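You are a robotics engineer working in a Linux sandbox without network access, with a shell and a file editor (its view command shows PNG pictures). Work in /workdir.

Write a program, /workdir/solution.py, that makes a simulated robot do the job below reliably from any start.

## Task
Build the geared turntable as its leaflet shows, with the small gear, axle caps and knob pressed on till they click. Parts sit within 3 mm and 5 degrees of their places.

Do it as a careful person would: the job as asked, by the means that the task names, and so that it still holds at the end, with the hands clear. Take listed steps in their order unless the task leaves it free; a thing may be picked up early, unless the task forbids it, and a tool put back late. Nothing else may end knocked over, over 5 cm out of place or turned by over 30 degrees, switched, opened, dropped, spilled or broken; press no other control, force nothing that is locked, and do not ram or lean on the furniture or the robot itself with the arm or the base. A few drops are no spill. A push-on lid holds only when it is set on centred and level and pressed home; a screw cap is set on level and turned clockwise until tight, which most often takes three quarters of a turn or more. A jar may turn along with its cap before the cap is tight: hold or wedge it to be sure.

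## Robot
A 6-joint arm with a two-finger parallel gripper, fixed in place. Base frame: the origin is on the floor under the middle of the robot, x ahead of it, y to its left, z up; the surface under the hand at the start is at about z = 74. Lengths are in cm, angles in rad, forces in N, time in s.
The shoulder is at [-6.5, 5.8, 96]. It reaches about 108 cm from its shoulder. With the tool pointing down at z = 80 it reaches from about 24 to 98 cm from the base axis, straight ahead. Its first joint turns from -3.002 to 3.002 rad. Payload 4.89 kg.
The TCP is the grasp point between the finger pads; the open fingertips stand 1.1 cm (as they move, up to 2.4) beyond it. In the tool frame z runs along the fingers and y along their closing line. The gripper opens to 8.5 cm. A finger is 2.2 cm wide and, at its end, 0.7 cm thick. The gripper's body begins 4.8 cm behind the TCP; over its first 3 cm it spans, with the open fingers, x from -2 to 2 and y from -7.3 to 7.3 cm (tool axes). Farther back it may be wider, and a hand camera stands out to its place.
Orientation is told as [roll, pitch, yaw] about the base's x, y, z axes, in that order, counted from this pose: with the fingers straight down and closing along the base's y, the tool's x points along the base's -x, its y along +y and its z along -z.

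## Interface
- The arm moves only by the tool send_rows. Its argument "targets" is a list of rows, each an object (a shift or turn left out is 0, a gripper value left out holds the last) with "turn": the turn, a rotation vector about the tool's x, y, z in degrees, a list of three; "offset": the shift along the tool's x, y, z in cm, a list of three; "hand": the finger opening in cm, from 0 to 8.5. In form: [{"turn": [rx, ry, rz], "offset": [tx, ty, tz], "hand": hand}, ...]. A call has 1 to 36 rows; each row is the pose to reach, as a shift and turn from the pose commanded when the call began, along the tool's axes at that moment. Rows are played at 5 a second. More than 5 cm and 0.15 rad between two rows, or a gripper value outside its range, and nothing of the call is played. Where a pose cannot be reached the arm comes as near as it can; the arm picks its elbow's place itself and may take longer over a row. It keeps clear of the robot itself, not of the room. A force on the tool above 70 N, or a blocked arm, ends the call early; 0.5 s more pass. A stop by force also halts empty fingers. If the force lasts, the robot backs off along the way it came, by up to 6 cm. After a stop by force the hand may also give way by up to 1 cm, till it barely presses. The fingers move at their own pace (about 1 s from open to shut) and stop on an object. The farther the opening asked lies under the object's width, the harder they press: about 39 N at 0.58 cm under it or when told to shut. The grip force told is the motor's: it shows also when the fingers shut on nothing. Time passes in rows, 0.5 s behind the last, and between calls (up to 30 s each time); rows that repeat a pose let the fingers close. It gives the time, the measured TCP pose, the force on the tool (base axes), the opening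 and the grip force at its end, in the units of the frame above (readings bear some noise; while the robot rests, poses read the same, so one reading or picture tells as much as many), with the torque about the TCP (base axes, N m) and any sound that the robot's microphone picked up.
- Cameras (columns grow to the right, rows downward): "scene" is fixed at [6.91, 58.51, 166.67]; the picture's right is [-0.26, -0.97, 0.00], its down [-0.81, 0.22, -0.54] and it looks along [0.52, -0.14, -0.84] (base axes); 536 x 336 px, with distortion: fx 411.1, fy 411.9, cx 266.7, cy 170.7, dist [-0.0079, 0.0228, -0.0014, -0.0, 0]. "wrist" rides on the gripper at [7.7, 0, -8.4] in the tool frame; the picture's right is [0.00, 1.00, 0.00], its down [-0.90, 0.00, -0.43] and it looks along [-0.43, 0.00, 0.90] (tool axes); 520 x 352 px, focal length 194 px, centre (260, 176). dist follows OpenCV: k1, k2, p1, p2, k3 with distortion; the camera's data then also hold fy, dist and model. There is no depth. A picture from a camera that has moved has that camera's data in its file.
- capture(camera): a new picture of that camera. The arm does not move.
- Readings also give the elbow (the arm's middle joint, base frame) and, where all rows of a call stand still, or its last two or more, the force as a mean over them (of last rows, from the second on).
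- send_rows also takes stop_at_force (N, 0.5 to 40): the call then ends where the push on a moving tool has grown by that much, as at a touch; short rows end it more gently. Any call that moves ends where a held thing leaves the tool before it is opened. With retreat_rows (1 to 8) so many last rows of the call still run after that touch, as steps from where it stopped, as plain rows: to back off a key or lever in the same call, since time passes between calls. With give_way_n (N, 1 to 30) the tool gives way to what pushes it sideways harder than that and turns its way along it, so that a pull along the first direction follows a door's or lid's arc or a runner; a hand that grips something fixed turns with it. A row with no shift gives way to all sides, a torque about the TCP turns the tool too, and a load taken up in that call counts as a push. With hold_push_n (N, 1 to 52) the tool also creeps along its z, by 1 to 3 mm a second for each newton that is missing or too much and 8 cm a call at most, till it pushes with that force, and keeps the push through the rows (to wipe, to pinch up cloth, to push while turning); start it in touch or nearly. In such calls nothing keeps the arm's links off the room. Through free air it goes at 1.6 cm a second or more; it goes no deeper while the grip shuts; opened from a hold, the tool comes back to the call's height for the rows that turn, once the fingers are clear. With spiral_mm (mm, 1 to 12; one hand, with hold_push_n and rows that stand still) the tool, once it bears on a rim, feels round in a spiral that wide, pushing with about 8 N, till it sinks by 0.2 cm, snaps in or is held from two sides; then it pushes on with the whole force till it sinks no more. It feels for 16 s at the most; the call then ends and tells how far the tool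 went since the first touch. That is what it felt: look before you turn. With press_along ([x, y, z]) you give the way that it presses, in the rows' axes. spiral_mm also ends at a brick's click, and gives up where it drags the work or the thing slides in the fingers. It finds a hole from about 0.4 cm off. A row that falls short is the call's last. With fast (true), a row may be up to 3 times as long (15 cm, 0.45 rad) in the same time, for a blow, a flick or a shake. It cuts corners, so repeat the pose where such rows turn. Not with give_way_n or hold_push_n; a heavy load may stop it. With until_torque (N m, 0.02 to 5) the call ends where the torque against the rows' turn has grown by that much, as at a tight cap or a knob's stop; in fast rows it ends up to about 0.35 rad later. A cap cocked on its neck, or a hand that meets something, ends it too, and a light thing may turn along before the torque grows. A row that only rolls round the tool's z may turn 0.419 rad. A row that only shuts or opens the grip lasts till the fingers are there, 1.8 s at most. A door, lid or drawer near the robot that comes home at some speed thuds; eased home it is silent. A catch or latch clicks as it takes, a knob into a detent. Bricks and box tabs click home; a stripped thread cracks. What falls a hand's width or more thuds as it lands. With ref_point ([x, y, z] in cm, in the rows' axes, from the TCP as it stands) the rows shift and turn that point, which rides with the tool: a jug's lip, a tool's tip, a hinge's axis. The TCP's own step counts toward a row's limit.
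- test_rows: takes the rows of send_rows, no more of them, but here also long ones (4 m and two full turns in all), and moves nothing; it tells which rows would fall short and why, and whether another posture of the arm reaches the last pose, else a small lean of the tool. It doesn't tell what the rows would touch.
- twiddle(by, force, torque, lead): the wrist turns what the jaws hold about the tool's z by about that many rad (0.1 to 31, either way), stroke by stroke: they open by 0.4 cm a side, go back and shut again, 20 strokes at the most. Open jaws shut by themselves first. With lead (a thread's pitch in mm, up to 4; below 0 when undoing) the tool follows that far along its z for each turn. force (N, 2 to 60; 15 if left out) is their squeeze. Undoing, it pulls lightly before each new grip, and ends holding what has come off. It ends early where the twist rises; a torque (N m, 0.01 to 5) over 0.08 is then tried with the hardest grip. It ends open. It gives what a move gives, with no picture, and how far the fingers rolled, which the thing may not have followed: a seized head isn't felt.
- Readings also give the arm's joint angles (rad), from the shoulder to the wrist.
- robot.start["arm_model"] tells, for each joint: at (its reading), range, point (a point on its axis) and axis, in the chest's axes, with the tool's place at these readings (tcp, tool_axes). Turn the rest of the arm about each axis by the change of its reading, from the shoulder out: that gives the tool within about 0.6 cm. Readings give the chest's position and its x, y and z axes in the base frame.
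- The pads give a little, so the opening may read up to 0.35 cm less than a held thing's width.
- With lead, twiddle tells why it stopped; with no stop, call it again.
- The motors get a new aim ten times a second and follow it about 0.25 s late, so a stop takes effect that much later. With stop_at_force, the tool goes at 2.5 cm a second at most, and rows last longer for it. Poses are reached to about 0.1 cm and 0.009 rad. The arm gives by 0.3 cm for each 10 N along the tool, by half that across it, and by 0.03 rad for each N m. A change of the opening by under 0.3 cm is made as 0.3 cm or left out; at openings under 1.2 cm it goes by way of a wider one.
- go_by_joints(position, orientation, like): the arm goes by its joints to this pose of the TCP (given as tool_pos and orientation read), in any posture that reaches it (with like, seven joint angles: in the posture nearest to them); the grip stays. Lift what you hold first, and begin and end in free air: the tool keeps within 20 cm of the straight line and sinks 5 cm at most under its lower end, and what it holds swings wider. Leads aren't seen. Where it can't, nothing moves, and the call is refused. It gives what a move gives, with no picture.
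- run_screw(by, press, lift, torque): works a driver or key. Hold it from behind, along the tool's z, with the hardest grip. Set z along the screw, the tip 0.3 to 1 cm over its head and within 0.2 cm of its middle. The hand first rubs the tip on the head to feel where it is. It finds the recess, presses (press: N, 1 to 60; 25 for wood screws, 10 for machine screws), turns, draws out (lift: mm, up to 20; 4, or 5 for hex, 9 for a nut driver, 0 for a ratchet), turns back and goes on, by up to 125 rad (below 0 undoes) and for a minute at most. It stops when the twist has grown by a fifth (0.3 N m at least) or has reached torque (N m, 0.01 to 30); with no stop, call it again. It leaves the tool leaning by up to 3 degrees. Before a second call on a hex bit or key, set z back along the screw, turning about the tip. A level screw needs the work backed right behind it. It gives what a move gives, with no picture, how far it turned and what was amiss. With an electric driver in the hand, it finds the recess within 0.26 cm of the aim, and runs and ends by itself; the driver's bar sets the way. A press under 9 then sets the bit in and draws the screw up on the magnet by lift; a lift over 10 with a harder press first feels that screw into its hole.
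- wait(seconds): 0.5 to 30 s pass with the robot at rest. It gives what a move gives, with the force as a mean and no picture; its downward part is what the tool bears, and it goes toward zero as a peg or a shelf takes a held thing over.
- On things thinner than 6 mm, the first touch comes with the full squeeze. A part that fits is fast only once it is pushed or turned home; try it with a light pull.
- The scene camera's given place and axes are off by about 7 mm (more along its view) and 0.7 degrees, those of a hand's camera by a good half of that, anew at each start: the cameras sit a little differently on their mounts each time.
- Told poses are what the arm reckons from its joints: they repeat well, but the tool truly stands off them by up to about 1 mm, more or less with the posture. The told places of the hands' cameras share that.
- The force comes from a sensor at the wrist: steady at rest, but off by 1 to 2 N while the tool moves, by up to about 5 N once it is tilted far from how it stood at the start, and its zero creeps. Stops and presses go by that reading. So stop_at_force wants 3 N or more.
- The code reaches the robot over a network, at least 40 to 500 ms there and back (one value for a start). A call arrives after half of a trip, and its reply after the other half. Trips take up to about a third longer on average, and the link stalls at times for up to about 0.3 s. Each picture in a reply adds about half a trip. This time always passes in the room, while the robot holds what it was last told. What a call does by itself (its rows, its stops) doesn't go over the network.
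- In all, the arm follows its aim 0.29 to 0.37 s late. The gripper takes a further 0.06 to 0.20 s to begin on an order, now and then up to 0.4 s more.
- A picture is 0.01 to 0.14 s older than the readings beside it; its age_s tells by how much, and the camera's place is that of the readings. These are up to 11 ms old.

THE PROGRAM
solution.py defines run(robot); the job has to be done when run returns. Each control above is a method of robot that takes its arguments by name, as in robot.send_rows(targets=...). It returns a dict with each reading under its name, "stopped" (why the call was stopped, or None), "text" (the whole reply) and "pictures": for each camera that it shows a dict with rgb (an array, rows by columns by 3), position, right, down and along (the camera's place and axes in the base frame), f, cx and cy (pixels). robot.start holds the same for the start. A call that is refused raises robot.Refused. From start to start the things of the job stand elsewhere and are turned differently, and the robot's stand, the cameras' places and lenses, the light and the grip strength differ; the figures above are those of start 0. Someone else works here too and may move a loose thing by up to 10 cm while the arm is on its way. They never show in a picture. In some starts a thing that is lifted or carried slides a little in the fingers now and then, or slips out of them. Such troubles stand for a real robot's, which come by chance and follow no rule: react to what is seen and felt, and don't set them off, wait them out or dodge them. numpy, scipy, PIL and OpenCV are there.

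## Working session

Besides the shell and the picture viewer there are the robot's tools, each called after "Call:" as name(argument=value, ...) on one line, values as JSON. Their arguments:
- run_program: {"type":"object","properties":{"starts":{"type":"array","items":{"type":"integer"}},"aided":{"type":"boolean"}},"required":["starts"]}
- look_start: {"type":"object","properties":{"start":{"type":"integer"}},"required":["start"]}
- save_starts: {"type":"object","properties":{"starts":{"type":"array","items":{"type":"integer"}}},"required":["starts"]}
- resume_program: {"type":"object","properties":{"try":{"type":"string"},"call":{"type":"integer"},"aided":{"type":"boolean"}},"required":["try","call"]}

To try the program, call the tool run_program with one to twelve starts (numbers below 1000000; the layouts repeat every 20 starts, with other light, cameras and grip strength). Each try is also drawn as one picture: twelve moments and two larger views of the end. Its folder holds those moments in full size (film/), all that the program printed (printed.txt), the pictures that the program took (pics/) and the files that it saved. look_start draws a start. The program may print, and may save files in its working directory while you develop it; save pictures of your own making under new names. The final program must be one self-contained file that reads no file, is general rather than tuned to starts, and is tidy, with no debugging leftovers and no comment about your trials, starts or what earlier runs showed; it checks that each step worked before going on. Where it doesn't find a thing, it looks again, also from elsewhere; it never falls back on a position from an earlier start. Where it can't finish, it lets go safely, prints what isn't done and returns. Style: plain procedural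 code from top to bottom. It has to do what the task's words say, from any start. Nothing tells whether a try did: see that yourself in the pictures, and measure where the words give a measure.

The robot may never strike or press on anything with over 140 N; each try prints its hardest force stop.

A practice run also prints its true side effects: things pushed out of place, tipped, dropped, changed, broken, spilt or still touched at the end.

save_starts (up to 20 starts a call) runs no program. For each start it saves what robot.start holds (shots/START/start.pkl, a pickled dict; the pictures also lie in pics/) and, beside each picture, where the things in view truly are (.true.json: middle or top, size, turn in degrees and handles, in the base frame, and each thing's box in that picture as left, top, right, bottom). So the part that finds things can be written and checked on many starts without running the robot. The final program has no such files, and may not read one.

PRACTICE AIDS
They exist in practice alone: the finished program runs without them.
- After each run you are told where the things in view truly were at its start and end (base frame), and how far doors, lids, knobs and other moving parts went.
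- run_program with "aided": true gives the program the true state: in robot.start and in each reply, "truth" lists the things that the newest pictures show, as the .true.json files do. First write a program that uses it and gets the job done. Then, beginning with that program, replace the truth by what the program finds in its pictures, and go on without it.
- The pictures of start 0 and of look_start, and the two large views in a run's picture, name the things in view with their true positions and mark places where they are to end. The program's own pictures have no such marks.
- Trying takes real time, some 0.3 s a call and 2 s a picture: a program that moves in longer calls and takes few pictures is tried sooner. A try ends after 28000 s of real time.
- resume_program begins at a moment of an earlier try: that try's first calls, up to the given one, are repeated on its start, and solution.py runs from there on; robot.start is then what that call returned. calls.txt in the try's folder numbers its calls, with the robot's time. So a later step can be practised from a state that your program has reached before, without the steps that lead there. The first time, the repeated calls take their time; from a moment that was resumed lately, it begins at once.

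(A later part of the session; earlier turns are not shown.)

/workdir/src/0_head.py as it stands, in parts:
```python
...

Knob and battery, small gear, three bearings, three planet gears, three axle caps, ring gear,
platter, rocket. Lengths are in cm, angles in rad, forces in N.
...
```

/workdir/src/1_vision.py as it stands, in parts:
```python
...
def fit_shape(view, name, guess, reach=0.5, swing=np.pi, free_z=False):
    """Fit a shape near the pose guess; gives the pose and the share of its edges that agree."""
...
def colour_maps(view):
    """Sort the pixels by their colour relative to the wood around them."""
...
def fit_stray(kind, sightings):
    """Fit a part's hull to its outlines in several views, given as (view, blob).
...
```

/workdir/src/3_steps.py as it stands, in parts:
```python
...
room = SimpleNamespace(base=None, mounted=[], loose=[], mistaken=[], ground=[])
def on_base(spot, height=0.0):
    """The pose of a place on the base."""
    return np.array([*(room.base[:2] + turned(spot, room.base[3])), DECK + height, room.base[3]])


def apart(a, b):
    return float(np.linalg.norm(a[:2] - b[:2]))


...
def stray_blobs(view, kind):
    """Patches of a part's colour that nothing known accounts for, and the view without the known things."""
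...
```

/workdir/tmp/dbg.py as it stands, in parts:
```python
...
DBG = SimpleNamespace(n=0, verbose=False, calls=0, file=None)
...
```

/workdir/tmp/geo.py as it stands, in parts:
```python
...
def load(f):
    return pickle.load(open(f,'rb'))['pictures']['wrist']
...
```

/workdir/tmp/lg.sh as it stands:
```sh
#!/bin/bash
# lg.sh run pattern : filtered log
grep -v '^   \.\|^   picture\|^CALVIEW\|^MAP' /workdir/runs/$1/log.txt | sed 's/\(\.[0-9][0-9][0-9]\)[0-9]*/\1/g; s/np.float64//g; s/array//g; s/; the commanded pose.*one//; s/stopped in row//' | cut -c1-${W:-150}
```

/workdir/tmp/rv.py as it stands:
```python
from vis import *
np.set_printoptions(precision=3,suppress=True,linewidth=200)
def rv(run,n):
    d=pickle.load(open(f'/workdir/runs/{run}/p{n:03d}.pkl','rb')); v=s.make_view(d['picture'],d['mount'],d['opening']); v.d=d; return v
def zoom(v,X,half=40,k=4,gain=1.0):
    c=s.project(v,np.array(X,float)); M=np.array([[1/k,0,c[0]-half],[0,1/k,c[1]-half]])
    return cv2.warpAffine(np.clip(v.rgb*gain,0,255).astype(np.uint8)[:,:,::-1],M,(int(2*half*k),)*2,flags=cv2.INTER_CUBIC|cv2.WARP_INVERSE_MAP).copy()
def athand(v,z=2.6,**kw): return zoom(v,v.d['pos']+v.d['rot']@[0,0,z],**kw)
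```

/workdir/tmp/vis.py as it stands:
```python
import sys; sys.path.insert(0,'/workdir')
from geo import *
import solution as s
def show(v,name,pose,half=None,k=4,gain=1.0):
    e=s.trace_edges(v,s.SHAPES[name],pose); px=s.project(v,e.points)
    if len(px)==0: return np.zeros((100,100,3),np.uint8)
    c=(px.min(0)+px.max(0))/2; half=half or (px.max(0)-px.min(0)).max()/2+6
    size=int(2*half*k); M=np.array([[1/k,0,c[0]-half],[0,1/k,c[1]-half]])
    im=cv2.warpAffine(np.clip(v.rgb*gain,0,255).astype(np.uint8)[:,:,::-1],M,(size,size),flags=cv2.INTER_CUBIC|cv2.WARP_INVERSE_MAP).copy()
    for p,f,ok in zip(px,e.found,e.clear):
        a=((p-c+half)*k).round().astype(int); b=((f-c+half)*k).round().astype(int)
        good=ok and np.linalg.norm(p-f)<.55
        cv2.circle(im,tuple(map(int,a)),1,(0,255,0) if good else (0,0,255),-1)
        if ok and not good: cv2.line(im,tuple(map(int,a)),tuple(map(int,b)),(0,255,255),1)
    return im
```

```bash
cd /workdir/tmp && cat > q1.py <<'EOF'
from rv import *
ims=[]
for n in (41,42,71,72):
    v=rv('020_start3',n); s.room.base=v.d['base']
    T=[t for t in v.d['truth'] if t['name']=='axle bearing']
    print(n,[(t['centre'],t['tilt']) for t in T])
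    ims.append(zoom(v,s.on_base((1.0,0)),half=75,k=3,gain=1.3))
cv2.imwrite('q1.png',np.vstack([np.hstack(ims[:2]),np.hstack(ims[2:])]))
EOF
python q1.py; grep -n "stopped" ../runs/020_start3/log.txt | grep -v "as much as was asked\|sank" | cut -c1-330 | head -12
```

```text
41 [([26.0, 40.8, 74.3], 0), ([136.5, -46.7, 1.1], 90), ([32.1, 73.8, 74.3], 0)]
550:   . 776.3 [-10.84, 59.36, 88.46] [0.003, 0.0, 1.85] F [0.0, -0.8, -1.0] T [0.09, 0.0, 0.0] w 3.48 0.0 {'stopped': 'stopped in row 4: the force on the tool passed its limit at 74 N (the readings are from after the stop); the c', 'stops so far': '1, the hardest at 74 N'}
658:   . 916.1 [7.97, 79.49, 88.08] [0.108, -0.063, 1.6] F [2.1, -3.3, 0.9] T [0.21, 0.26, 0.24] w 3.48 0.6 {'stopped': 'stopped in row 24: the force on the tool passed its limit at 92 N (the readings are from after the stop); the ', 'stops so far': '2, the hardest at 92 N'}
1273:   . 1719.1 [-4.86, 65.52, 88.29] [-0.002, 0.0, 1.731] F [0.1, -0.8, -0.4] T [0.11, 0.02, -0.03] w 3.48 0.2 {'stopped': 'stopped in row 10: the force on the tool passed its limit at 92 N (the readings are from after the stop); the ', 'stops so far': '3, the hardest at 92 N'}
1453:   . 1977.6 [-4.37, 66.02, 88.3] [0.0, 0.005, 1.725] F [0.2, -0.6, -0.2] T [0.08, 0.04, -0.03] w 3.48 0.1 {'stopped': 'stopped in row 10: the force on the tool passed its limit at 92 N (the readings are from after the stop); the ', 'stops so far': '4, the hardest at 92 N'}
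1713:   . 2328.4 [-10.88, 59.35, 88.28] [-0.002, -0.007, 1.847] F [0.0, -1.1, -1.1] T [0.16, 0.0, -0.01] w 3.48 0.0 {'stopped': 'stopped in row 4: the force on the tool passed its limit at 130 N (the readings are from after the stop); the ', 'stops so far': '5, the hardest at 130 N'}
1932:   . 2620.2 [-11.32, 59.48, 87.62] [0.016, -0.053, 1.854] F [2.2, -2.7, -0.1] T [0.28, 0.21, -0.02] w 3.48 0.0 {'stopped': 'stopped in row 6: the force on the tool passed its limit at 136 N (the readings are from after the stop); the ', 'stops so far': '6, the hardest at 136 N'}
1985:   . 2691.7 [45.84, 39.78, 87.07] [0.0, -0.007, -0.571] F [-0.5, -1.4, -0.2] T [0.22, -0.07, 0.0] w 0.0 31.7 {'stopped': 'stopped in row 5: the held thing left the tool; the commanded pose is now the measured one', 'heard': 'pop', 'stops so far': '6, the hardest at 136 N'}Traceback (most recent call last):
  File "/workdir/tmp/q1.py", line 7, in <module>
    ims.append(zoom(v,s.on_base((1.0,0)),half=75,k=3,gain=1.3))
               ~~~~^^^^^^^^^^^^^^^^^^^^^^^^^^^^^^^^^^^^^^^^^^^
  File "/workdir/tmp/rv.py", line 6, in zoom
    c=s.project(v,np.array(X,float)); M=np.array([[1/k,0,c[0]-half],[0,1/k,c[1]-half]])
  File "/workdir/solution.py", line 113, in project
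    local = (points - view.origin) @ view.axes
             ~~~~~~~^~~~~~~~~~~~~
ValueError: operands could not be broadcast together with shapes (4,) (3,) 
```

View /workdir/tmp/q1.png

```text
The path /workdir/tmp/q1.png does not exist. Please provide a valid path.
```

```bash
cd /workdir/tmp && ls ../runs/020_start3/film ../shots/3 ../shots/3/pics; sed -n 546,551p ../runs/020_start3/log.txt | cut -c1-200; sed -n 654,659p ../runs/020_start3/log.txt | cut -c1-200; sed -n 1269,1274p ../runs/020_start3/log.txt | cut -c1-200;
```

```text
../runs/020_start3/film:
00_0s.png
01_53s.png
02_137s.png
03_224s.png
04_440s.png
05_680s.png
06_934s.png
07_1156s.png
08_1592s.png
09_1959s.png
10_2539s.png
11_2695s.png

../shots/3:
pics
start.pkl

../shots/3/pics:
000_scene.json
000_scene.png
000_scene.true.json
000_wrist.json
000_wrist.png
000_wrist.true.json
   . 773.6 [-7.98, 55.46, 88.55] [0.002, 0.003, 1.82] F [0.7, -0.5, -0.8] T [0.07, 0.11, 0.0] w 3.48 0.0 
   picture 120 call 354
MAP bear(-6,51) bear(-13,61) cap(54,71) cap(21,45) cap(28,30) cap(55,54) cap(52,52) knob(-3,41) knob(71,75) knob(79,64) knob(6,82) knob(17,92) knob(-5,70) knob(17,29) knob(19,94) knob(36,9) knob(56,23
SEEK bearing [-7.52  53.823 74.     0.   ] [-6.205 55.139 74.     0.   ] False 0.0
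   . 776.3 [-10.84, 59.36, 88.46] [0.003, 0.0, 1.85] F [0.0, -0.8, -1.0] T [0.09, 0.0, 0.0] w 3.48 0.0 {'stopped': 'stopped in row 4: the force on the tool passed its limit at 74 N (the readings are f
   picture 121 call 356
   . 909.4 [70.46, 55.25, 88.33] [-0.002, -0.005, 0.712] F [0.2, -0.5, -0.6] T [0.06, 0.04, 0.0] w 3.48 0.1 {'stops so far': '1, the hardest at 74 N'}
   picture 155 call 424
MAP bear(4,79) cap(54,71) cap(21,46) cap(28,30) cap(39,70) cap(55,54) cap(52,52) knob(96,48) knob(101,48) knob(96,48) knob(56,23) knob(8,81) knob(17,28) knob(10,85) knob(-4,70) knob(79,64) knob(6,82) 
SEEK bearing [80.292 63.635 74.     0.   ] [81.751 61.982 74.     0.   ] False 0.25
   . 916.1 [7.97, 79.49, 88.08] [0.108, -0.063, 1.6] F [2.1, -3.3, 0.9] T [0.21, 0.26, 0.24] w 3.48 0.6 {'stopped': 'stopped in row 24: the force on the tool passed its limit at 92 N (the readings are
   picture 156 call 426
   . 1715.3 [2.09, 43.38, 88.28] [-0.003, 0.0, 1.663] F [-0.2, 0.2, -0.3] T [-0.03, 0.0, -0.03] w 3.48 0.0 {'stops so far': '2, the hardest at 92 N'}
   picture 350 call 824
MAP bear(-6,67) cap(21,45) cap(28,30) cap(54,71) cap(52,53) cap(53,52) cap(39,70) knob(1,43) knob(-13,62) knob(72,78) knob(92,50) knob(78,66) knob(15,29) knob(53,-14) knob(48,-19) knob(50,-17) knob(5,
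SEEK bearing [ 2.229 41.48  74.     0.   ] [ 3.301 40.505 74.     0.   ] False 0.125
   . 1719.1 [-4.86, 65.52, 88.29] [-0.002, 0.0, 1.731] F [0.1, -0.8, -0.4] T [0.11, 0.02, -0.03] w 3.48 0.2 {'stopped': 'stopped in row 10: the force on the tool passed its limit at 92 N (the readings
   picture 351 call 826
```

View /workdir/runs/020_start3/film.png

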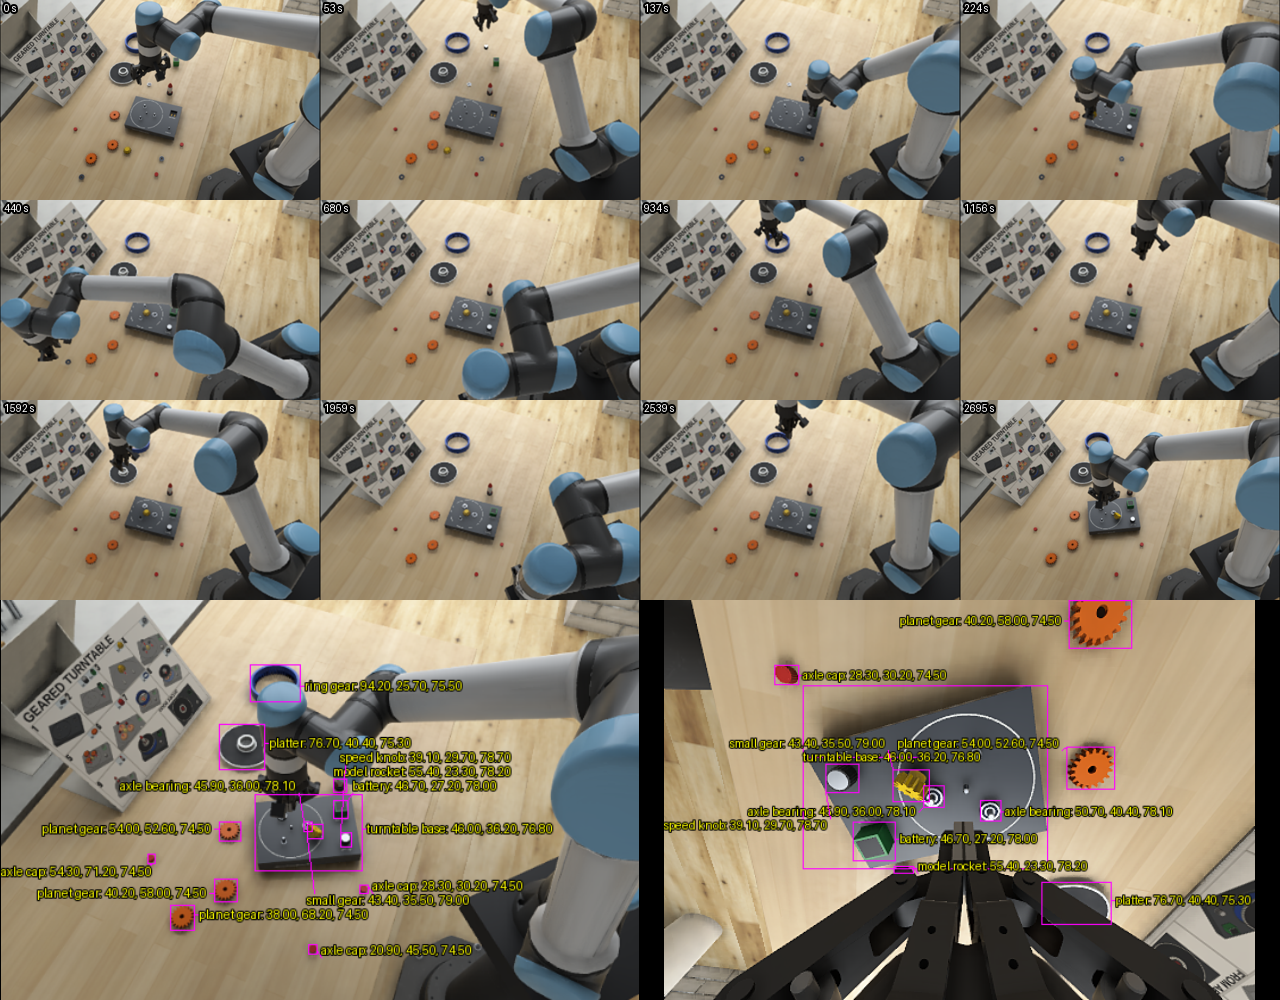

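```bash
cd /workdir/tmp && cat > q1.py <<'EOF'
from rv import *
ims=[]
for n in (118,119,120,156):
    v=rv('020_start3',n); print(n,v.d['pos'])
    ims.append(v.rgb.clip(0,255).astype(np.uint8)[:,:,::-1])
cv2.imwrite('q1.png',np.vstack([np.hstack(ims[:2]),np.hstack(ims[2:])]))
import json
for k in range(20):
    j=json.load(open(f'/workdir/shots/{k}/pics/000_scene.json')); T=json.load(open(f'/workdir/shots/{k}/pics/000_scene.true.json'))
    T=T if isinstance(T,list) else T.get('things',T)
    d=pickle.load(open(f'/workdir/shots/{k}/start.pkl','rb'))
    b=[t for t in T if t['name']=='turntable base'][0]; l=[t for t in T if 'leaflet' in t['name']]
    print(k,'cam',np.round(j['position'],0),'tool',np.round(d['tool_pos'],0),'base',b['centre'][:2],'leaf',l and (l[0]['centre'][:2],l[0]['yaw']))
EOF
python q1.py
```

```text
118 [73.14 52.12 88.31]
119 [72.49 52.92 87.11]
120 [-7.98 55.46 88.55]
156 [ 7.97 79.49 88.08]
0 cam [  7.  59. 167.] tool [ 12.  45. 101.] base [62.7, 40.0] leaf []
1 cam [ 51.   1. 182.] tool [ 37.  43. 109.] base [62.3, 25.8] leaf []
2 cam [ 31. -66. 142.] tool [ 47.  32. 110.] base [68.3, 1.5] leaf []
3 cam [ -2.  54. 169.] tool [ 48.  36. 101.] base [44.9, 36.3] leaf []
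4 cam [  7.  86. 142.] tool [ 18.  45. 101.] base [60.0, 27.1] leaf []
5 cam [ 44.  56. 170.] tool [ 32.  39. 104.] base [71.5, 7.0] leaf []
6 cam [ -2.  38. 160.] tool [ 60.   3. 104.] base [62.9, 17.0] leaf []
7 cam [ 56. -34. 139.] tool [ 31.  43. 100.] base [47.1, 46.8] leaf []
8 cam [ 90. -49. 145.] tool [ 56.  14. 107.] base [64.5, 25.0] leaf []
9 cam [ 84. -49. 141.] tool [ 53.  19. 100.] base [59.7, 30.3] leaf []
10 cam [ 62. -53. 140.] tool [ 54.   5. 105.] base [61.5, 30.2] leaf []
11 cam [101. -36. 138.] tool [ 53.  34. 105.] base [62.9, 22.6] leaf []
12 cam [ 97. -29. 159.] tool [ 48.  24. 100.] base [59.5, 13.6] leaf []
13 cam [ 33.  41. 164.] tool [ 40. -29. 110.] base [59.3, -7.4] leaf []
14 cam [ 54. -44. 141.] tool [ 49.  28. 104.] base [52.7, 28.3] leaf []
15 cam [ 54. -17. 167.] tool [ 10.  48. 104.] base [54.3, 39.3] leaf []
16 cam [-18.  30. 159.] tool [ 54.  23. 106.] base [52.7, 34.3] leaf []
17 cam [-28. -75. 153.] tool [ 47. -27. 103.] base [30.0, -50.2] leaf []
18 cam [  2.  22. 169.] tool [ 56.  -7. 108.] base [56.4, 9.3] leaf []
19 cam [ 70. -42. 139.] tool [ 35.  50. 103.] base [56.5, 23.8] leaf []
```

View /workdir/tmp/q1.png

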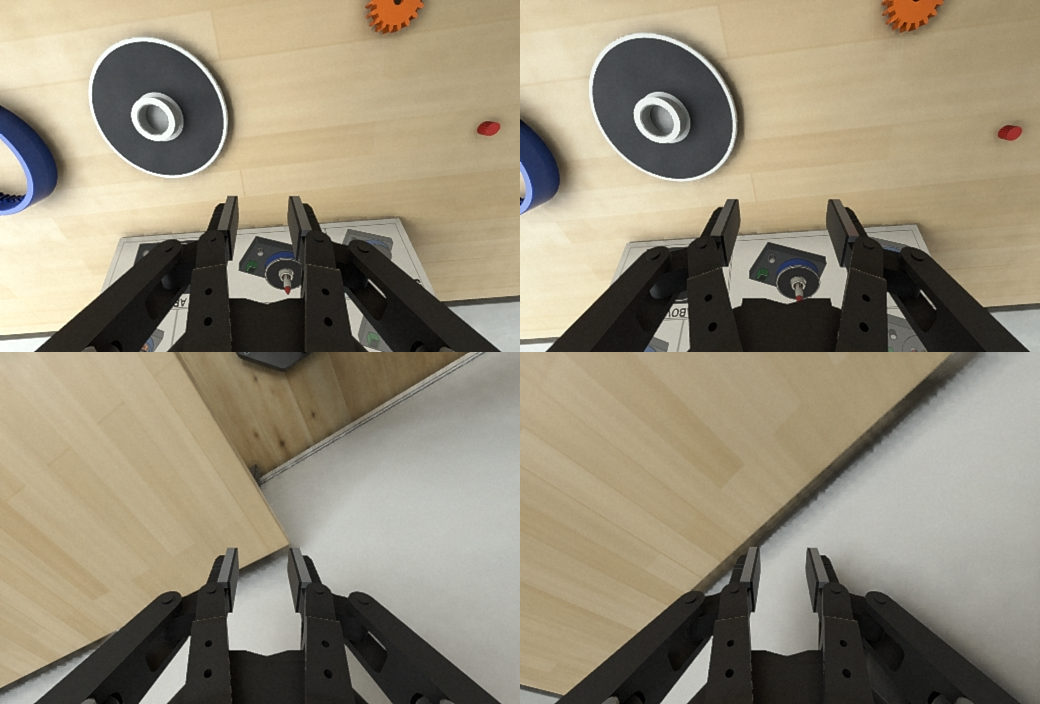

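```bash
cd /workdir && W=170 tmp/lg.sh 020_start9 | awk '/OWN DROP cap/{f=1} f' | grep -v '^SEEK.*False\|^ base\|DECK SEARCH' | head -64
```

```text
OWN DROP cap [24.312 43.832] s 0.0 lean -0.3
SETBACK cap it slipped out of the fingers
STRAY cap [24.21  28.809 74.5  ] [0. 0. 1.] 0.733 3
 TRUE []
 flat True [24.217 28.794 74.     0.   ] 0.958 [-0. -0. -1.]
RIGHT cap [24.404 28.157 76.81 ] 1.856 0.5 -1.070 2.0
DRAG cap [24.216 28.795 74.5  ] [24.216 28.795 77.43 ] 1.006 [1. 0.] 0.0 2.0
 touched [-0.006 -0.015  0.01 ] None
STRAY cap [55.305 34.839 78.376] [ 0.426 -0.905  0.   ] 2.387 2
 TRUE []
STRAY cap [59.874 37.141 73.887] [0.197 0.98  0.   ] 2.389 3
 TRUE [(([-1.27, -0.64]), 57.0, 0, (5.01), 79.4)]
STRAY cap [52.888 31.098 74.776] [-0.356  0.935  0.   ] 1.732 2
 TRUE []
STRAY cap [61.986 36.731 74.776] [-0.206 -0.979  0.   ] 2.195 2
 TRUE []
SEEK cap [24.614 21.547 74.     0.   ] [24.654 21.468 74.     0.   ] True 1.0
STRAY cap [24.617 21.456 74.5  ] [ 0. -0. -1.] 0.597 3
 TRUE [(([ 0.08, -0.06]), 110.0, 180, (-0.5), 74.5)]
 flat True [24.664 21.46  74.     0.   ] 0.875 [-0. -0. -1.]
RIGHT cap [25.026 20.907 76.81 ] 2.155 0.5 -1.070 1.778
 gripped stray [-0.026 -0.017  0.   ] 1.55
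 place cost 0.312
PUT DOWN cap [34. 34.] 0.881 -1.070
STRAY cap [34.264 34.01  74.5  ] [-0. -0. -1.] 0.607 3
 TRUE [(([-0.06, -0.01]), -54.0, 86, (-0.8), 74.8)]
 flat True [34.265 34.17  74.     0.   ] 0.666 [0. 0. 1.]
TAKE cap [34.265 34.17  74.     0.   ] yaw 0.879 lean 0.0 gap 2.0
 near [ 0.052 -0.014  0.     0.   ] 0.729
 gripped [-0.071  0.014  0.   ] 0.0 0.787 w 1.59
 in hand [-0.05  0.04  0.  ] 0.0 0.606
 aligned [ 0.032 -0.006  1.49  -5.977]
 LOWERED 0.700 None
 SPIRAL 0.629 None None
SETBACK cap it does not find its pin
 place cost 0.225
PUT DOWN cap [46. 24.] 0.540 -0.002
STRAY cap [45.988 23.85  74.5  ] [-0.  0. -1.] 0.592 3
 TRUE [(([-0.09,  0.05]), -70.0, 86, (-0.8), 74.8)]
 flat True [45.993 24.007 74.     0.   ] 0.645 [ 0. -0.  1.]
TAKE cap [45.993 24.007 74.     0.   ] yaw 0.540 lean 0.0 gap 2.0
 near [ 0.064 -0.009  0.     0.   ] 0.687
 gripped [-0.031 -0.004 -0.   ] 0.0 0.735 w 1.59
 in hand [ 0.007  0.003 -0.   ] 0.0 0.657
 aligned [ 0.006  0.042  1.49  -5.643]
 LOWERED 0.720 None
 SPIRAL 0.670 None None
SETBACK cap it does not find its pin
 place cost 0.221
PUT DOWN cap [46. 24.] 0.540 0.007
STRAY cap [45.87  23.938 74.5  ] [0. 0. 1.] 0.666 3
 TRUE [(([ 0.03, -0.04]), -70.0, 86, (-0.8), 74.8)]
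 flat True [45.967 24.064 74.     0.   ] 0.812 [0. 0. 1.]
TAKE cap [45.967 24.064 74.     0.   ] yaw 0.541 lean 0.0 gap 2.0
 near [0.03  0.012 0.    0.   ] 0.708
 gripped [-0.037  0.029  0.   ] 0.0 0.852 w 1.59
 in hand [ 0.015 -0.018  0.   ] 0.0 0.735
 aligned [-0.013 -0.04   1.55  -5.641]
 LOWERED 0.719 None
 SPIRAL 0.640 None None
SETBACK cap it does not find its pin
 place cost 0.223
PUT DOWN cap [46. 24.] 0.540 0.005
STRAY cap [46.008 23.915 74.5  ] [-0.  0. -1.] 0.578 3
```

```bash
cd /workdir && W=170 tmp/lg.sh 020_start15 | awk '/SEEK ring/{f=1} f' | grep -v '^SEEK.*False\|^ base\|DECK SEARCH' | head -100
```

```text
SEEK ring [80.223 19.819 74.     0.   ] [80.319 19.775 74.     0.   ] True 0.8
TAKE ring [80.319 19.775 74.     0.   ] yaw 0.260 lean 0.0 gap 2.0
 near [-0.066  0.082  0.     0.   ] 0.872
 gripped [ 0.052  0.038 -0.   ] 0.0 0.903 w 0.89
 in hand [ 0.045 -0.027  0.   ] 0.0 0.819
 teeth planet [-0.064  0.096  0.1   -0.032] 0.399
  ring wants -1.461
 teeth planet [-0.006  0.055  0.1   -0.014] 0.446
  ring wants -1.074
 teeth planet [ 0.02  -0.018  0.1    0.017] 0.537
  ring wants -0.403
 aligned [-0.033 -0.11   2.857 -5.045]
 LOWERED 1.100 None
 SPIRAL 0.296  3: it sank and bears again, or is held from two sides
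 TWIST 0.300 None None
 SPIRAL 0.382  3: it sank and bears again, or is held from two sides
 TWIST 0.396 None None
SETBACK ring it does not go in
 place cost 0.414
PUT DOWN ring [34. 52.] 1.076 -0.002
SEEK ring [34.044 51.895 74.     0.   ] [34.036 51.873 74.     0.   ] True 0.733
TAKE ring [34.036 51.873 74.     0.   ] yaw 1.075 lean 0.0 gap 2.0
 near [-0.054  0.071  0.     0.   ] 0.766
 gripped [ 0.024 -0.024  0.   ] 0.0 0.803 w 0.89
 in hand [ 0.023  0.044 -0.   ] 0.0 0.655
 teeth planet [-0.087  0.034  0.1   -0.022] 0.399
  ring wants -1.208
 teeth planet [-0.074 -0.008  0.1    0.084] 0.446
  ring wants 1.052
 teeth planet [ 0.058 -0.014  0.1    0.052] 0.534
  ring wants 0.379
 aligned [-0.033 -0.019  2.827 -5.942]
 LOWERED 0.003 None
 CHECK ring [-0.031 -0.01   0.     0.   ] 0.485
 TRUE [(([-0.09,  0.01]), -15.0, 0, (0.0), 79.1)]
SEEK platter [77.504 40.787 74.     0.   ] [77.467 40.885 74.     0.   ] True 0.967
TAKE platter [77.467 40.885 74.     0.   ] yaw 0.519 lean 0.0 gap 2.0
 near [-0.004 -0.031  0.     0.   ] 0.991
 gripped [-0.007 -0.013  0.   ] 0.0 1.0 w 4.24
OWN DROP platter [77.466 40.831] s 0.0 lean 0.0
SETBACK platter it slipped out of the fingers
SEEK platter [77.959 41.02  74.     0.   ] [77.919 41.013 74.     0.   ] True 0.973
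TAKE platter [77.919 41.013 74.     0.   ] yaw 0.518 lean 0.0 gap 2.0
 near [-0.    -0.014  0.     0.   ] 1.0
 gripped [ 0.034 -0.036 -0.   ] 0.0 1.0 w 4.24
 in hand [-0.009  0.012 -0.   ] 0.0 0.828
 aligned [ 0.007  0.006  1.21  -5.332]
 LOWERED 0.050 None
 CHECK platter [0.067 0.026 0.    0.   ] 0.985
 TRUE [(([0.03, 0.02]), 57.0, 0, (0.0), 81.3)]
SEEK rocket [58.077 62.417 74.     0.   ] [58.087 62.408 74.     0.   ] True 0.976
TAKE rocket [58.087 62.408 74.     0.   ] yaw 0.875 lean 0.0 gap 2.0
 near [-0.029 -0.002  0.     0.   ] 0.953
 gripped [-0.079 -0.007 -0.   ] 0.0 0.891 w 2.4
OWN DROP rocket [54.326 44.176] s 1.0 lean -0.27
SETBACK rocket it slipped out of the fingers
STRAY rocket [52.956 43.284 81.859] [-0.138  0.158 -0.978] 1.465 2
 TRUE [(([-1.36, -1.78]), -54.0, 90, (-0.36), 83.7)]
 flat False [53.334 43.249 74.     0.   ] 0.302 [-0.  0. -1.]
RIGHT rocket [52.956 43.284 83.664] 0.744 0.0 -1.15 -1.235
DRAG rocket [52.956 43.284 81.859] [52.956 43.284 87.639] 0.744 [0.707 0.707] 126.498 2.0
 touched [-0.016  0.006 -0.319]  15: the force on the tool changed by as much as was asked; the commanded pose now lies on the row's line, as far along as the tool got
SETBACK rocket none is to be found
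SETBACK rocket none is to be found
STRAY rocket [54.486 43.013 82.168] [ 0.402 -0.063 -0.913] 1.395 2
 TRUE []
 flat False [54.423 42.717 74.     0.   ] 0.386 [ 0.402 -0.063 -0.913]
RIGHT rocket [54.486 43.013 83.973] 2.975 0.0 -1.15 -0.926
DRAG rocket [54.486 43.013 82.168] [54.486 43.013 88.126] 0.725 [0.924 0.383] 89.515 2.0
 touched [ 0.044  0.027 -1.076]  20: the force on the tool changed by as much as was asked; the commanded pose now lies on the row's line, as far along as the tool got
SETBACK rocket none is to be found
STRAY rocket [54.001 42.648 81.935] [ 0.237 -0.241 -0.941] 1.413 2
 TRUE [(([-2.1 , -1.15]), -43.0, 91, (-0.44), 83.7)]
 flat False [53.133 41.816 74.     0.   ] 0.444 [ 0.237 -0.241 -0.941]
RIGHT rocket [54.001 42.648 83.74 ] 2.326 0.0 -1.15 -1.159
DRAG rocket [54.001 42.648 81.935] [54.001 42.648 87.906] 0.726 [0.924 0.383] 104.692 2.0
 touched [ 0.019  0.102 -0.706]  17: the force on the tool changed by as much as was asked; the commanded pose now lies on the row's line, as far along as the tool got
STRAY rocket [51.675 41.396 83.933] [-0.647 -0.76  -0.062] 1.261 3
 TRUE [(([0.03, 0.  ]), -41.0, 91, (-2.43), 83.7)]
 flat False [51.992 41.322 74.     0.   ] 0.333 [-0.647 -0.76  -0.062]
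RIGHT rocket [50.946 40.502 85.505] 0.886 0.5 -1.132 2.0
 gripped stray [-0.046  0.018 -0.035] 2.4
 place cost 0.386
PUT DOWN rocket [34. 48.] 1.042 -1.132
STRAY rocket [33.894 47.523 78.109] [-0.021 -0.001  1.   ] 0.667 3
 TRUE [(([-0.09,  0.08]), 17.0, 0, (-4.11), 78.3)]
 flat True [33.832 47.528 74.     0.   ] 1.0 [ 0. -0.  1.]
TAKE rocket [33.832 47.528 74.     0.   ] yaw 1.041 lean 0.0 gap 2.0
 near [-0.014  0.026  0.     0.   ] 0.976
 gripped [-0.033 -0.013  0.   ] 0.0 0.921 w 2.4
 in hand [ 0.051 -0.    -0.   ] 0.0 0.783
 aligned [ 0.064 -0.06   2.17  -5.848]
 LOWERED -0.019 None
 CHECK rocket [ 0.003 -0.038  0.     0.   ] 0.684
 TRUE [(([ 0.  , -0.02]), 0.0, 0, (0.0), 85.4)]
```

```bash
cd /workdir && grep -n -A14 "^RIGHT cap \[24.404" runs/020_start9/log.txt | cut -c1-220; grep -B8 "^STRAY cap" runs/020_start9/log.txt | grep "picture\|STRAY" | cut -c1-90 | tail -32
```

```text
609:RIGHT cap [24.404 28.157 76.81 ] 1.8567434697309266 0.5 -1.0707963267948966 2.0
610-   . 745.5 [24.39, 28.13, 86.17] [-0.004, -0.002, 1.862] F [0.8, -0.3, 0.4] T [0.07, 0.08, 0.0] w 2.89 0.1 
611-   . 747.8 [24.37, 28.12, 86.18] [-0.004, -0.501, 1.854] F [0.0, -0.3, -0.3] T [0.04, 0.02, -0.01] w 2.89 0.1 
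612-   . 751.7 [24.42, 28.16, 79.35] [0.009, -0.499, 1.859] F [0.1, -0.7, 0.0] T [0.06, 0.0, 0.01] w 2.89 0.0 
613-   . 754.4 [24.42, 28.14, 77.34] [0.009, -0.499, 1.859] F [0.0, -0.5, 0.1] T [0.05, 0.01, -0.01] w 2.89 0.0 {'out of reach, approached as far as the arm can': "row 9 (row 9: the arm would meet the robot's body; short
614-DRAG cap [24.216 28.795 74.5  ] [24.216 28.795 77.43 ] 1.0067434697309405 [1. 0.] 0.0 2.0
615-   . 755.5 [24.42, 28.14, 77.34] [0.009, -0.499, 1.859] F [0.0, -0.5, 0.2] T [0.05, 0.0, -0.01] w 2.89 0.0 {'out of reach, approached as far as the arm can': "row 1 (row 1: the arm would meet the robot's body; short 
616-   . 756.7 [24.41, 28.14, 77.35] [0.009, -0.499, 1.859] F [-0.1, -0.5, 0.0] T [0.05, 0.0, -0.01] w 1.48 49.0 {'out of reach, approached as far as the arm can': "row 2 (row 2: the arm would meet the robot's body; shor
617-   . 758.4 [24.17, 28.78, 78.93] [-0.002, -0.501, 1.855] F [0.0, -0.8, -0.8] T [0.14, 0.01, -0.02] w 1.48 48.7 
618-   . 761.9 [24.21, 28.78, 77.44] [-0.002, -0.501, 1.855] F [-0.2, -0.5, -0.1] T [0.05, -0.04, -0.02] w 1.48 49.2 {'out of reach, approached as far as the arm can': "row 13 (row 13: the arm would meet the robot's body
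619- touched [-0.006 -0.015  0.01 ] None
620-   . 763.9 [24.09, 28.83, 86.16] [-0.002, -0.501, 1.855] F [0.0, -0.6, -0.6] T [0.08, 0.01, -0.02] w 1.48 49.4 
621-   . 767.2 [23.69, 27.86, 87.05] [-0.004, -0.003, 1.009] F [0.6, -0.6, 0.3] T [0.08, 0.05, -0.02] w 6.07 0.1 {'heard': 'thud'}
622-   picture 92 call 396
623-   . 770.6 [16.09, 49.09, 103.9] [0.003, 0.002, 1.369] F [0.7, -0.8, 0.2] T [0.11, 0.06, 0.0] w 0.0 39.4 
   picture 126 call 470
   picture 127 call 472
   picture 128 call 475
STRAY cap [61.986 36.731 74.776] [-0.206 -0.979  0.   ] 2.1954040461755593 2
   picture 135 call 489
   picture 136 call 491
   picture 137 call 494
STRAY cap [24.617 21.456 74.5  ] [ 0. -0. -1.] 0.5974955592533396 3
   picture 138 call 509
   picture 139 call 511
   picture 140 call 514
STRAY cap [34.264 34.01  74.5  ] [-0. -0. -1.] 0.6076062871238687 3
   picture 151 call 550
   picture 152 call 552
   picture 153 call 555
STRAY cap [45.988 23.85  74.5  ] [-0.  0. -1.] 0.5926084909424244 3
   picture 159 call 580
   picture 160 call 582
   picture 161 call 585
STRAY cap [45.87  23.938 74.5  ] [0. 0. 1.] 0.6668338485470393 3
   picture 172 call 620
   picture 173 call 622
   picture 174 call 625
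STRAY cap [46.008 23.915 74.5  ] [-0.  0. -1.] 0.5783029642487124 3
   picture 185 call 660
   picture 186 call 662
   picture 187 call 665
STRAY cap [45.964 23.863 74.776] [-0.773 -0.634  0.   ] 0.6611025052805418 3
   picture 188 call 680
   picture 189 call 682
   picture 190 call 685
STRAY cap [33.845 33.963 74.5  ] [ 0.  0. -1.] 0.7164489212223737 3
```

```bash
cd /workdir/tmp && cat > q1.py <<'EOF'
from rv import *
rows=[]
for grp in ((135,136,137),(138,139,140),(159,160,161)):
    ims=[]
    for n in grp:
        v=rv('020_start9',n)
        T=[t for t in v.d['truth'] if t['name']=='axle cap']
        t=min(T,key=lambda t:np.linalg.norm(np.array(t['centre'][:2])-v.d['pos'][:2]))
        im=zoom(v,t['centre'],half=16,k=8); ims.append(im)
        v2=s.SimpleNamespace(**vars(v)); v2.rgb=np.dstack([s.colour_maps(v)['crimson']*255]*3); ims.append(zoom(v2,t['centre'],half=16,k=4).repeat(2,0))
    rows.append(np.hstack(ims))
cv2.imwrite('q1.png',np.vstack(rows))
EOF
python q1.py; grep -h -o "out of reach, approached[^}]*" ../runs/01[5-9]*/log.txt ../runs/020*/log.txt | sed 's/row [0-9]*//g; s/[0-9.]\+/N/g' | cut -c1-130 | sort | uniq -c; grep -l "out of reach, approached" ../runs/01[5-9]*/log.txt ../runs/020*/log.txt; cat t_stray.py mk_stray.py
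```

```text
     38 out of reach, approached as far as the arm can': " (: the arm would meet the robot's body; short by N cm and N rad)"
     54 out of reach, approached as far as the arm can': " (: the arm would meet the robot's body; short by N cm and N rad)", 'stops so fa
../runs/018_start17/log.txt
../runs/019_start15/log.txt
../runs/019_start17/log.txt
../runs/019_start19/log.txt
../runs/020_start15/log.txt
../runs/020_start3/log.txt
../runs/020_start9/log.txt
from rv import *
from multiprocessing import Pool
cases=pickle.load(open('strays.pkl','rb'))
def one(c):
    r,ns,kind,S,T=c
    m,a,e=s.fit_stray(kind,S); tilt=np.degrees(np.arccos(np.clip(a[2,2],-1,1))); tt=T['tilt']
    fold=lambda t: t if kind in('sun','rocket') else min(t,180-t)
    bad=abs(fold(tilt)-fold(tt))>12 or np.linalg.norm(m-T['centre'])>.45
    f=sorted(s.DBG.fits,key=lambda f:f[0]); alt=[x for x in f if abs(fold(np.degrees(np.arccos(np.clip(x[2][2,2],-1,1))))-fold(tilt))>20]
    return kind,bad,f'{r} {ns[0]} {kind} true {tt} z{T["centre"][2]} fit {tilt:.0f} d{(m-T["centre"]).round(2)} e{e:.2f} c{f[0][0]:.2f} next {alt[0][0] if alt else 9:.2f}',(alt[0][0] if alt else 9)-f[0][0]
import os; os.environ['OMP_NUM_THREADS']='1'
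with Pool(os.cpu_count()) as p: R=p.map(one,cases)
import collections
print(collections.Counter((k,bool(b)) for k,b,_,_ in R))
for k,b,t,mg in R:
    if b or mg<.08: print('BAD' if b else 'thin',t)
from rv import *
import re,glob
cases=[]
for run in sorted(glob.glob('/workdir/runs/01[89]_*')+glob.glob('/workdir/runs/02*_*')):
    r=run.split('/')[-1]; L=open(run+'/log.txt').read().split('\n'); seen=set()
    for i,l in enumerate(L):
        if not l.startswith('STRAY'): continue
        kind=l.split()[1]; X=np.array(re.search(r'\[(.*?)\]',l).group(1).split(),float)
        ns=[int(re.search(r'picture (\d+)',x).group(1)) for x in L[:i] if x.startswith('   picture')][-3:]
        S=[];T=[]
        for n in ns:
            v=rv(r,n); s.room.base=v.d['base']; s.room.mounted=v.d['mounted']; s.room.loose=[]
            b,w=s.stray_blobs(v,kind); b=[x for x in b if s.apart(x.place,X)<3+s.SIZE[kind][0]]
            if b: w.rgb=None; w.d=None; S.append((w,min(b,key=lambda x:s.apart(x.place,X))))
            T+=[t for t in v.d['truth'] or [] if s.NAMES.get(t['name'])==kind and s.apart(np.array(t['centre']),X)<1.5]
        if len(S)>1 and T: cases.append((r,ns,kind,S,T[0]))
pickle.dump(cases,open('strays.pkl','wb')); print(len(cases), cases[0][4])
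```

View /workdir/tmp/q1.png

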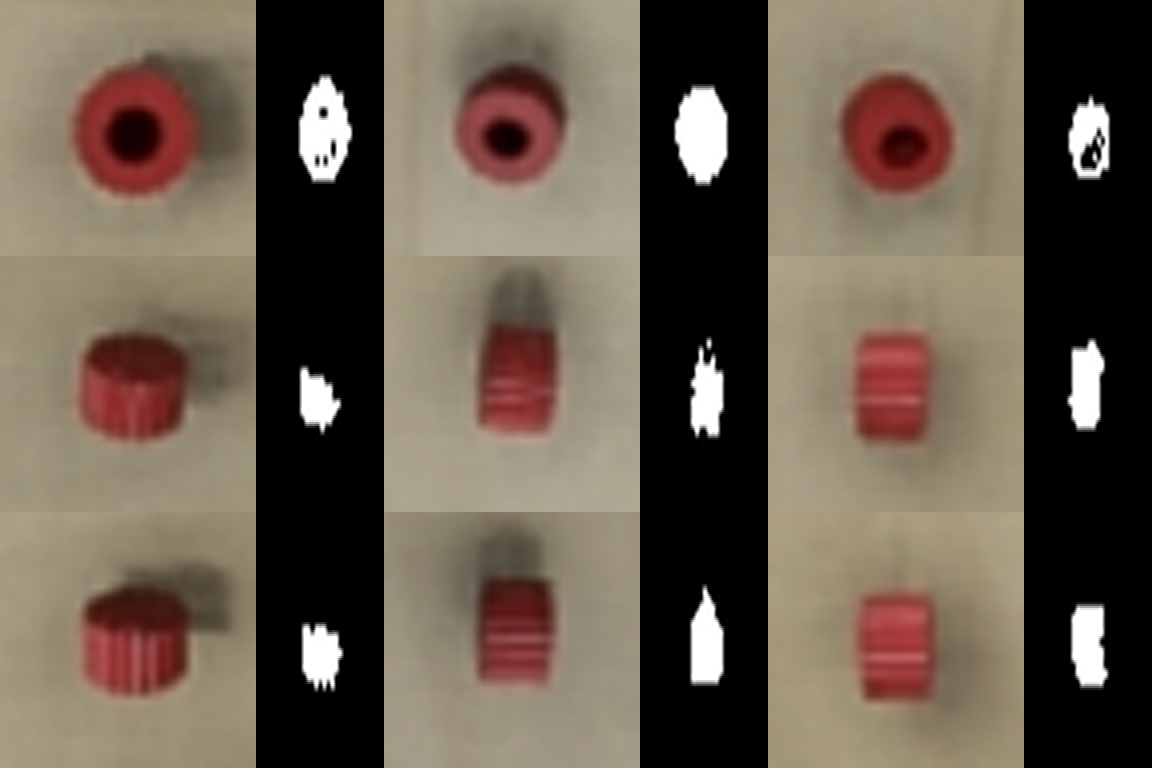

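```bash
cd /workdir/tmp && cat > t_cap.py <<'EOF'
import os; os.environ['OMP_NUM_THREADS']='1'
from rv import *
import re,glob
from multiprocessing import Pool
cases=[]
for run in sorted(glob.glob('/workdir/runs/01[89]_*')+glob.glob('/workdir/runs/02*_*')):
    r=run.split('/')[-1]; L=open(run+'/log.txt').read().split('\n')
    for i,l in enumerate(L):
        if not l.startswith('STRAY cap'): continue
        X=np.array(re.search(r'\[(.*?)\]',l).group(1).split(),float)
        ns=[int(re.search(r'picture (\d+)',x).group(1)) for x in L[:i] if x.startswith('   picture')][-3:]
        cases.append((r,ns,X))
orig=s.colour_maps
def mk(A,B):
    def cm(view):
        m=orig(view)
        logs=np.log(view.rgb.clip(0,255)+6); tone=np.dstack([logs[...,0]-logs[...,1],logs[...,1]-logs[...,2]])
        u=np.median(tone[m['wood']>0],0); a,b=(tone-u).transpose(2,0,1)
        m['crimson']=((a>A)&(b<B)&(view.free>0)).astype(np.float32); return m
    return cm
def one(c):
    r,ns,X=c; vs=[rv(r,n) for n in ns]
    T=[t for v in vs for t in v.d['truth'] or [] if t['name']=='axle cap' and s.apart(np.array(t['centre']),X)<1.5]
    if not T: return None
    T=T[0]; out=[]
    for A,B in ((.24,-.1),(.35,.08),(.45,.08),(.45,.2)):
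        s.colour_maps=mk(A,B); S=[]
        for v in vs:
            s.room.base=v.d['base']; s.room.mounted=v.d['mounted']; s.room.loose=[]
            b,w=s.stray_blobs(v,'cap'); b=[x for x in b if s.apart(x.place,X)<3]
            if b: S.append((w,min(b,key=lambda x:s.apart(x.place,X))))
        if len(S)<2: out.append('none'); continue
        m,a,e=s.fit_stray('cap',S); f=sorted(s.DBG.fits,key=lambda f:f[0])
        fl=min([x[0] for x in f if abs(x[2][2,2])>.8]+[9]); ly=min([x[0] for x in f if abs(x[2][2,2])<.5]+[9])
        out.append(f'{fl-ly:5.2f}/{e:.2f}')
    lv=74 if T['centre'][2]<76 else 77.6
    q=[s.fit_shape(v,'cap',[*m[:2],lv,0])[1] for v in vs] if 'm' in dir() else []
    return T['tilt'],f"{r} {ns[0]} tilt {T['tilt']} z {T['centre'][2]} "+' '.join(out)+f' q {np.sort(q).round(2)}'
with Pool(os.cpu_count()) as p: R=[x for x in p.map(one,cases) if x]
for t,l in sorted(R,key=lambda x:min(x[0],180-x[0])): print(l)
EOF
nproc; timeout 570 python t_cap.py | awk '{print}' | cut -c1-130
```

```text
2
018_start16 98 tilt 0 z 78.1 -0.17/0.54 -0.46/0.36 -0.41/0.38 -0.41/0.38 q [0.6  0.79 0.9 ]
018_start16 101 tilt 0 z 74.5 -0.18/0.70 -0.37/0.31 -0.39/0.32 -0.48/0.24 q [0.83 0.85 0.96]
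019_start14 111 tilt 0 z 78.1 -0.30/0.33 -0.03/1.79 -0.27/0.39 -0.69/1.60 q [0.67 0.77 0.9 ]
019_start14 114 tilt 0 z 74.5 -0.03/0.96 -0.22/0.35 -0.26/0.32 -0.31/0.24 q [0.94 0.98 1.  ]
019_start17 122 tilt 0 z 78.1  0.29/0.88 none -0.10/0.88 -0.12/1.58 q [0.65 0.69 0.94]
019_start17 125 tilt 0 z 74.5 -0.08/0.86 -0.24/0.37 -0.20/0.40 -0.28/0.27 q [0.96 1.   1.  ]
019_start18 120 tilt 0 z 74.5 -0.07/0.53 -0.13/0.42 -0.13/0.36 -0.32/0.29 q [0.94 0.98 1.  ]
019_start18 132 tilt 180 z 74.5 -0.03/0.70 -0.22/0.36 -0.24/0.34 -0.32/0.27 q [0.96 0.98 1.  ]
019_start18 137 tilt 180 z 74.5  0.06/0.67 -0.05/0.47 -0.07/0.43 -0.29/0.30 q [0.9  0.98 1.  ]
019_start18 147 tilt 180 z 74.5  0.06/0.74 -0.14/0.36 -0.17/0.34 -0.28/0.24 q [0.9 1.  1. ]
019_start18 157 tilt 180 z 74.5  0.02/0.74 -0.26/0.38 -0.27/0.34 -0.35/0.24 q [0.9  0.96 1.  ]
019_start18 167 tilt 180 z 74.5  0.05/0.78 -0.15/0.38 -0.16/0.35 -0.34/0.28 q [0.92 0.96 1.  ]
019_start18 177 tilt 180 z 74.5  0.11/0.60 -0.21/0.41 -0.14/0.44 -0.31/0.31 q [0.9 1.  1. ]
019_start18 182 tilt 180 z 74.5 -0.03/0.58 -0.03/0.46 -0.11/0.39 -0.33/0.26 q [0.96 1.   1.  ]
019_start18 188 tilt 0 z 74.5 -0.09/0.67 -0.12/0.42 -0.16/0.41 -0.31/0.31 q [0.92 0.94 1.  ]
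019_start19 343 tilt 0 z 78.1 -0.25/0.83 -0.42/0.38 -0.27/0.65 -0.26/0.73 q [0.71 0.75 0.98]
019_start19 346 tilt 0 z 74.5 -0.02/0.82 -0.06/0.50 -0.08/0.46 -0.32/0.28 q [0.9  0.94 1.  ]
019_start4 149 tilt 180 z 74.5 -0.26/0.58 -0.34/0.21 -0.27/0.31 -0.33/0.25 q [0.94 0.98 1.  ]
019_start4 155 tilt 0 z 74.5 -0.17/0.72 -0.30/0.30 -0.34/0.28 -0.34/0.25 q [0.94 0.98 0.98]
019_start4 188 tilt 180 z 74.5 -0.24/0.54 -0.26/0.30 -0.24/0.30 -0.29/0.27 q [0.94 0.94 1.  ]
019_start4 193 tilt 180 z 74.5 -0.17/0.66 -0.23/0.32 -0.23/0.35 -0.32/0.28 q [0.9  0.96 0.98]
019_start4 199 tilt 0 z 74.5 -0.26/0.58 -0.32/0.26 -0.38/0.21 -0.38/0.20 q [0.98 0.98 0.98]
020_start0 137 tilt 0 z 74.5  0.05/1.20 -0.25/0.39 -0.16/0.47 -0.29/0.28 q [0.92 1.   1.  ]
020_start15 159 tilt 180 z 74.5  0.01/0.85 -0.14/0.44 -0.12/0.36 -0.32/0.30 q [0.96 0.98 1.  ]
020_start15 165 tilt 0 z 74.5  0.04/0.86 -0.14/0.44 -0.18/0.39 -0.30/0.25 q [0.94 1.   1.  ]
020_start7 107 tilt 0 z 78.1 -0.13/0.93 -0.17/1.44 -0.18/0.60 -0.18/0.60 q [0.69 0.85 0.88]
020_start7 110 tilt 0 z 74.5 -0.02/1.16 -0.24/0.33 -0.25/0.34 -0.28/0.29 q [1. 1. 1.]
020_start7 127 tilt 0 z 74.5  0.04/0.86 -0.26/0.34 -0.22/0.41 -0.31/0.25 q [1. 1. 1.]
020_start9 104 tilt 0 z 79.4  0.17/2.00 -0.48/2.50  0.39/1.56 none q [0.25 0.33 0.79]
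020_start9 135 tilt 180 z 74.5 -0.14/0.60 -0.40/0.25 -0.40/0.30 -0.40/0.30 q [0.9 1.  1. ]
020_start9 188 tilt 0 z 74.5  0.04/0.87 -0.28/0.34 -0.27/0.34 -0.35/0.24 q [0.96 1.   1.  ]
020_start15 138 tilt 85 z 79.6  0.18/1.68  0.47/1.55 -0.02/1.70  0.10/2.14 q [0.29 0.33 0.35]
020_start15 141 tilt 85 z 79.6  0.24/2.05  0.18/2.16  0.26/2.03  0.01/1.87 q [0.33 0.4  0.52]
020_start15 153 tilt 85 z 79.6  0.26/2.04  0.08/1.90  0.11/0.99 -0.09/2.09 q [0.42 0.42 0.44]
020_start15 156 tilt 85 z 79.6  0.19/1.97  0.36/1.06 -0.01/2.19  0.12/1.92 q [0.33 0.38 0.46]
018_start18 103 tilt 86 z 78.4  0.14/1.25  0.10/1.70  0.22/0.89  0.29/0.76 q [0.35 0.48 0.52]
018_start18 107 tilt 86 z 78.4  0.08/0.86 none -0.01/0.79  0.01/0.85 q [0.31 0.35 0.42]
018_start18 112 tilt 86 z 78.4  0.13/0.87  0.08/1.38  0.11/0.63  0.10/0.61 q [0.4  0.42 0.44]
018_start18 196 tilt 86 z 78.4  0.55/0.93 -0.07/2.01  0.09/0.60  0.13/1.29 q [0.42 0.42 0.48]
019_start14 108 tilt 86 z 78.4  0.21/1.07  0.04/2.12  0.16/0.83 -0.55/2.02 q [0.38 0.56 0.79]
019_start18 117 tilt 86 z 78.4  0.25/0.71  0.34/0.71  0.32/0.46  0.32/0.46 q [0.33 0.48 0.71]
019_start18 185 tilt 86 z 74.8 -0.01/0.68  0.20/0.43  0.17/0.45  0.21/0.33 q [0.48 0.54 0.85]
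019_start4 152 tilt 86 z 74.8  0.05/0.98  0.19/0.36  0.19/0.32  0.17/0.31 q [0.48 0.65 0.73]
019_start4 178 tilt 86 z 74.8  0.10/0.88  0.09/0.39  0.12/0.37  0.12/0.37 q [0.48 0.52 0.73]
019_start4 185 tilt 86 z 74.8  0.27/0.74  0.18/0.40  0.17/0.37  0.19/0.36 q [0.38 0.52 0.71]
020_start0 128 tilt 86 z 74.8  0.06/1.00  0.21/0.34  0.12/0.45  0.14/0.36 q [0.5  0.54 0.83]
020_start15 162 tilt 86 z 74.8  0.05/0.90  0.26/0.35  0.14/0.36  0.20/0.31 q [0.5  0.69 0.88]
020_start7 121 tilt 86 z 74.8  0.10/0.81  0.22/0.33  0.20/0.47  0.24/0.32 q [0.54 0.56 0.75]
020_start9 138 tilt 86 z 74.8 -0.13/0.64  0.19/0.32  0.17/0.40  0.14/0.38 q [0.58 0.71 0.75]
020_start9 151 tilt 86 z 74.8 -0.04/0.66  0.28/0.28  0.17/0.38  0.19/0.33 q [0.65 0.67 0.69]
020_start9 159 tilt 86 z 74.8 -0.05/0.66  0.17/0.44  0.20/0.50  0.25/0.39 q [0.56 0.62 0.81]
020_start9 172 tilt 86 z 74.8 -0.04/0.58  0.23/0.39  0.13/0.50  0.16/0.38 q [0.65 0.69 0.75]
020_start9 185 tilt 86 z 74.8  0.01/0.69  0.19/0.42  0.22/0.43  0.24/0.34 q [0.54 0.54 0.77]
019_start18 114 tilt 89 z 78.4  0.21/0.60  0.09/1.11  0.23/0.64  0.21/0.98 q [0.25 0.29 0.44]
018_start18 149 tilt 90 z 78.4  0.12/1.13 none  0.16/0.92 -0.02/2.40 q [0.21 0.48 0.5 ]
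018_start18 163 tilt 90 z 78.4  0.00/1.06 none  0.08/0.92  0.01/0.97 q [0.48 0.54 0.56]
018_start18 174 tilt 90 z 78.4  0.25/0.88 -0.10/2.12  0.41/0.65  0.48/1.19 q [0.4  0.52 0.54]
018_start18 185 tilt 90 z 78.4  0.17/0.83  0.10/1.25  0.15/1.00 -0.01/1.23 q [0.38 0.46 0.56]
019_start4 196 tilt 90 z 74.8  0.09/1.01  0.30/0.33  0.21/0.40  0.21/0.40 q [0.48 0.52 0.56]
020_start0 134 tilt 90 z 74.8  0.03/0.72  0.22/0.48  0.24/0.46  0.27/0.32 q [0.46 0.52 0.73]
```

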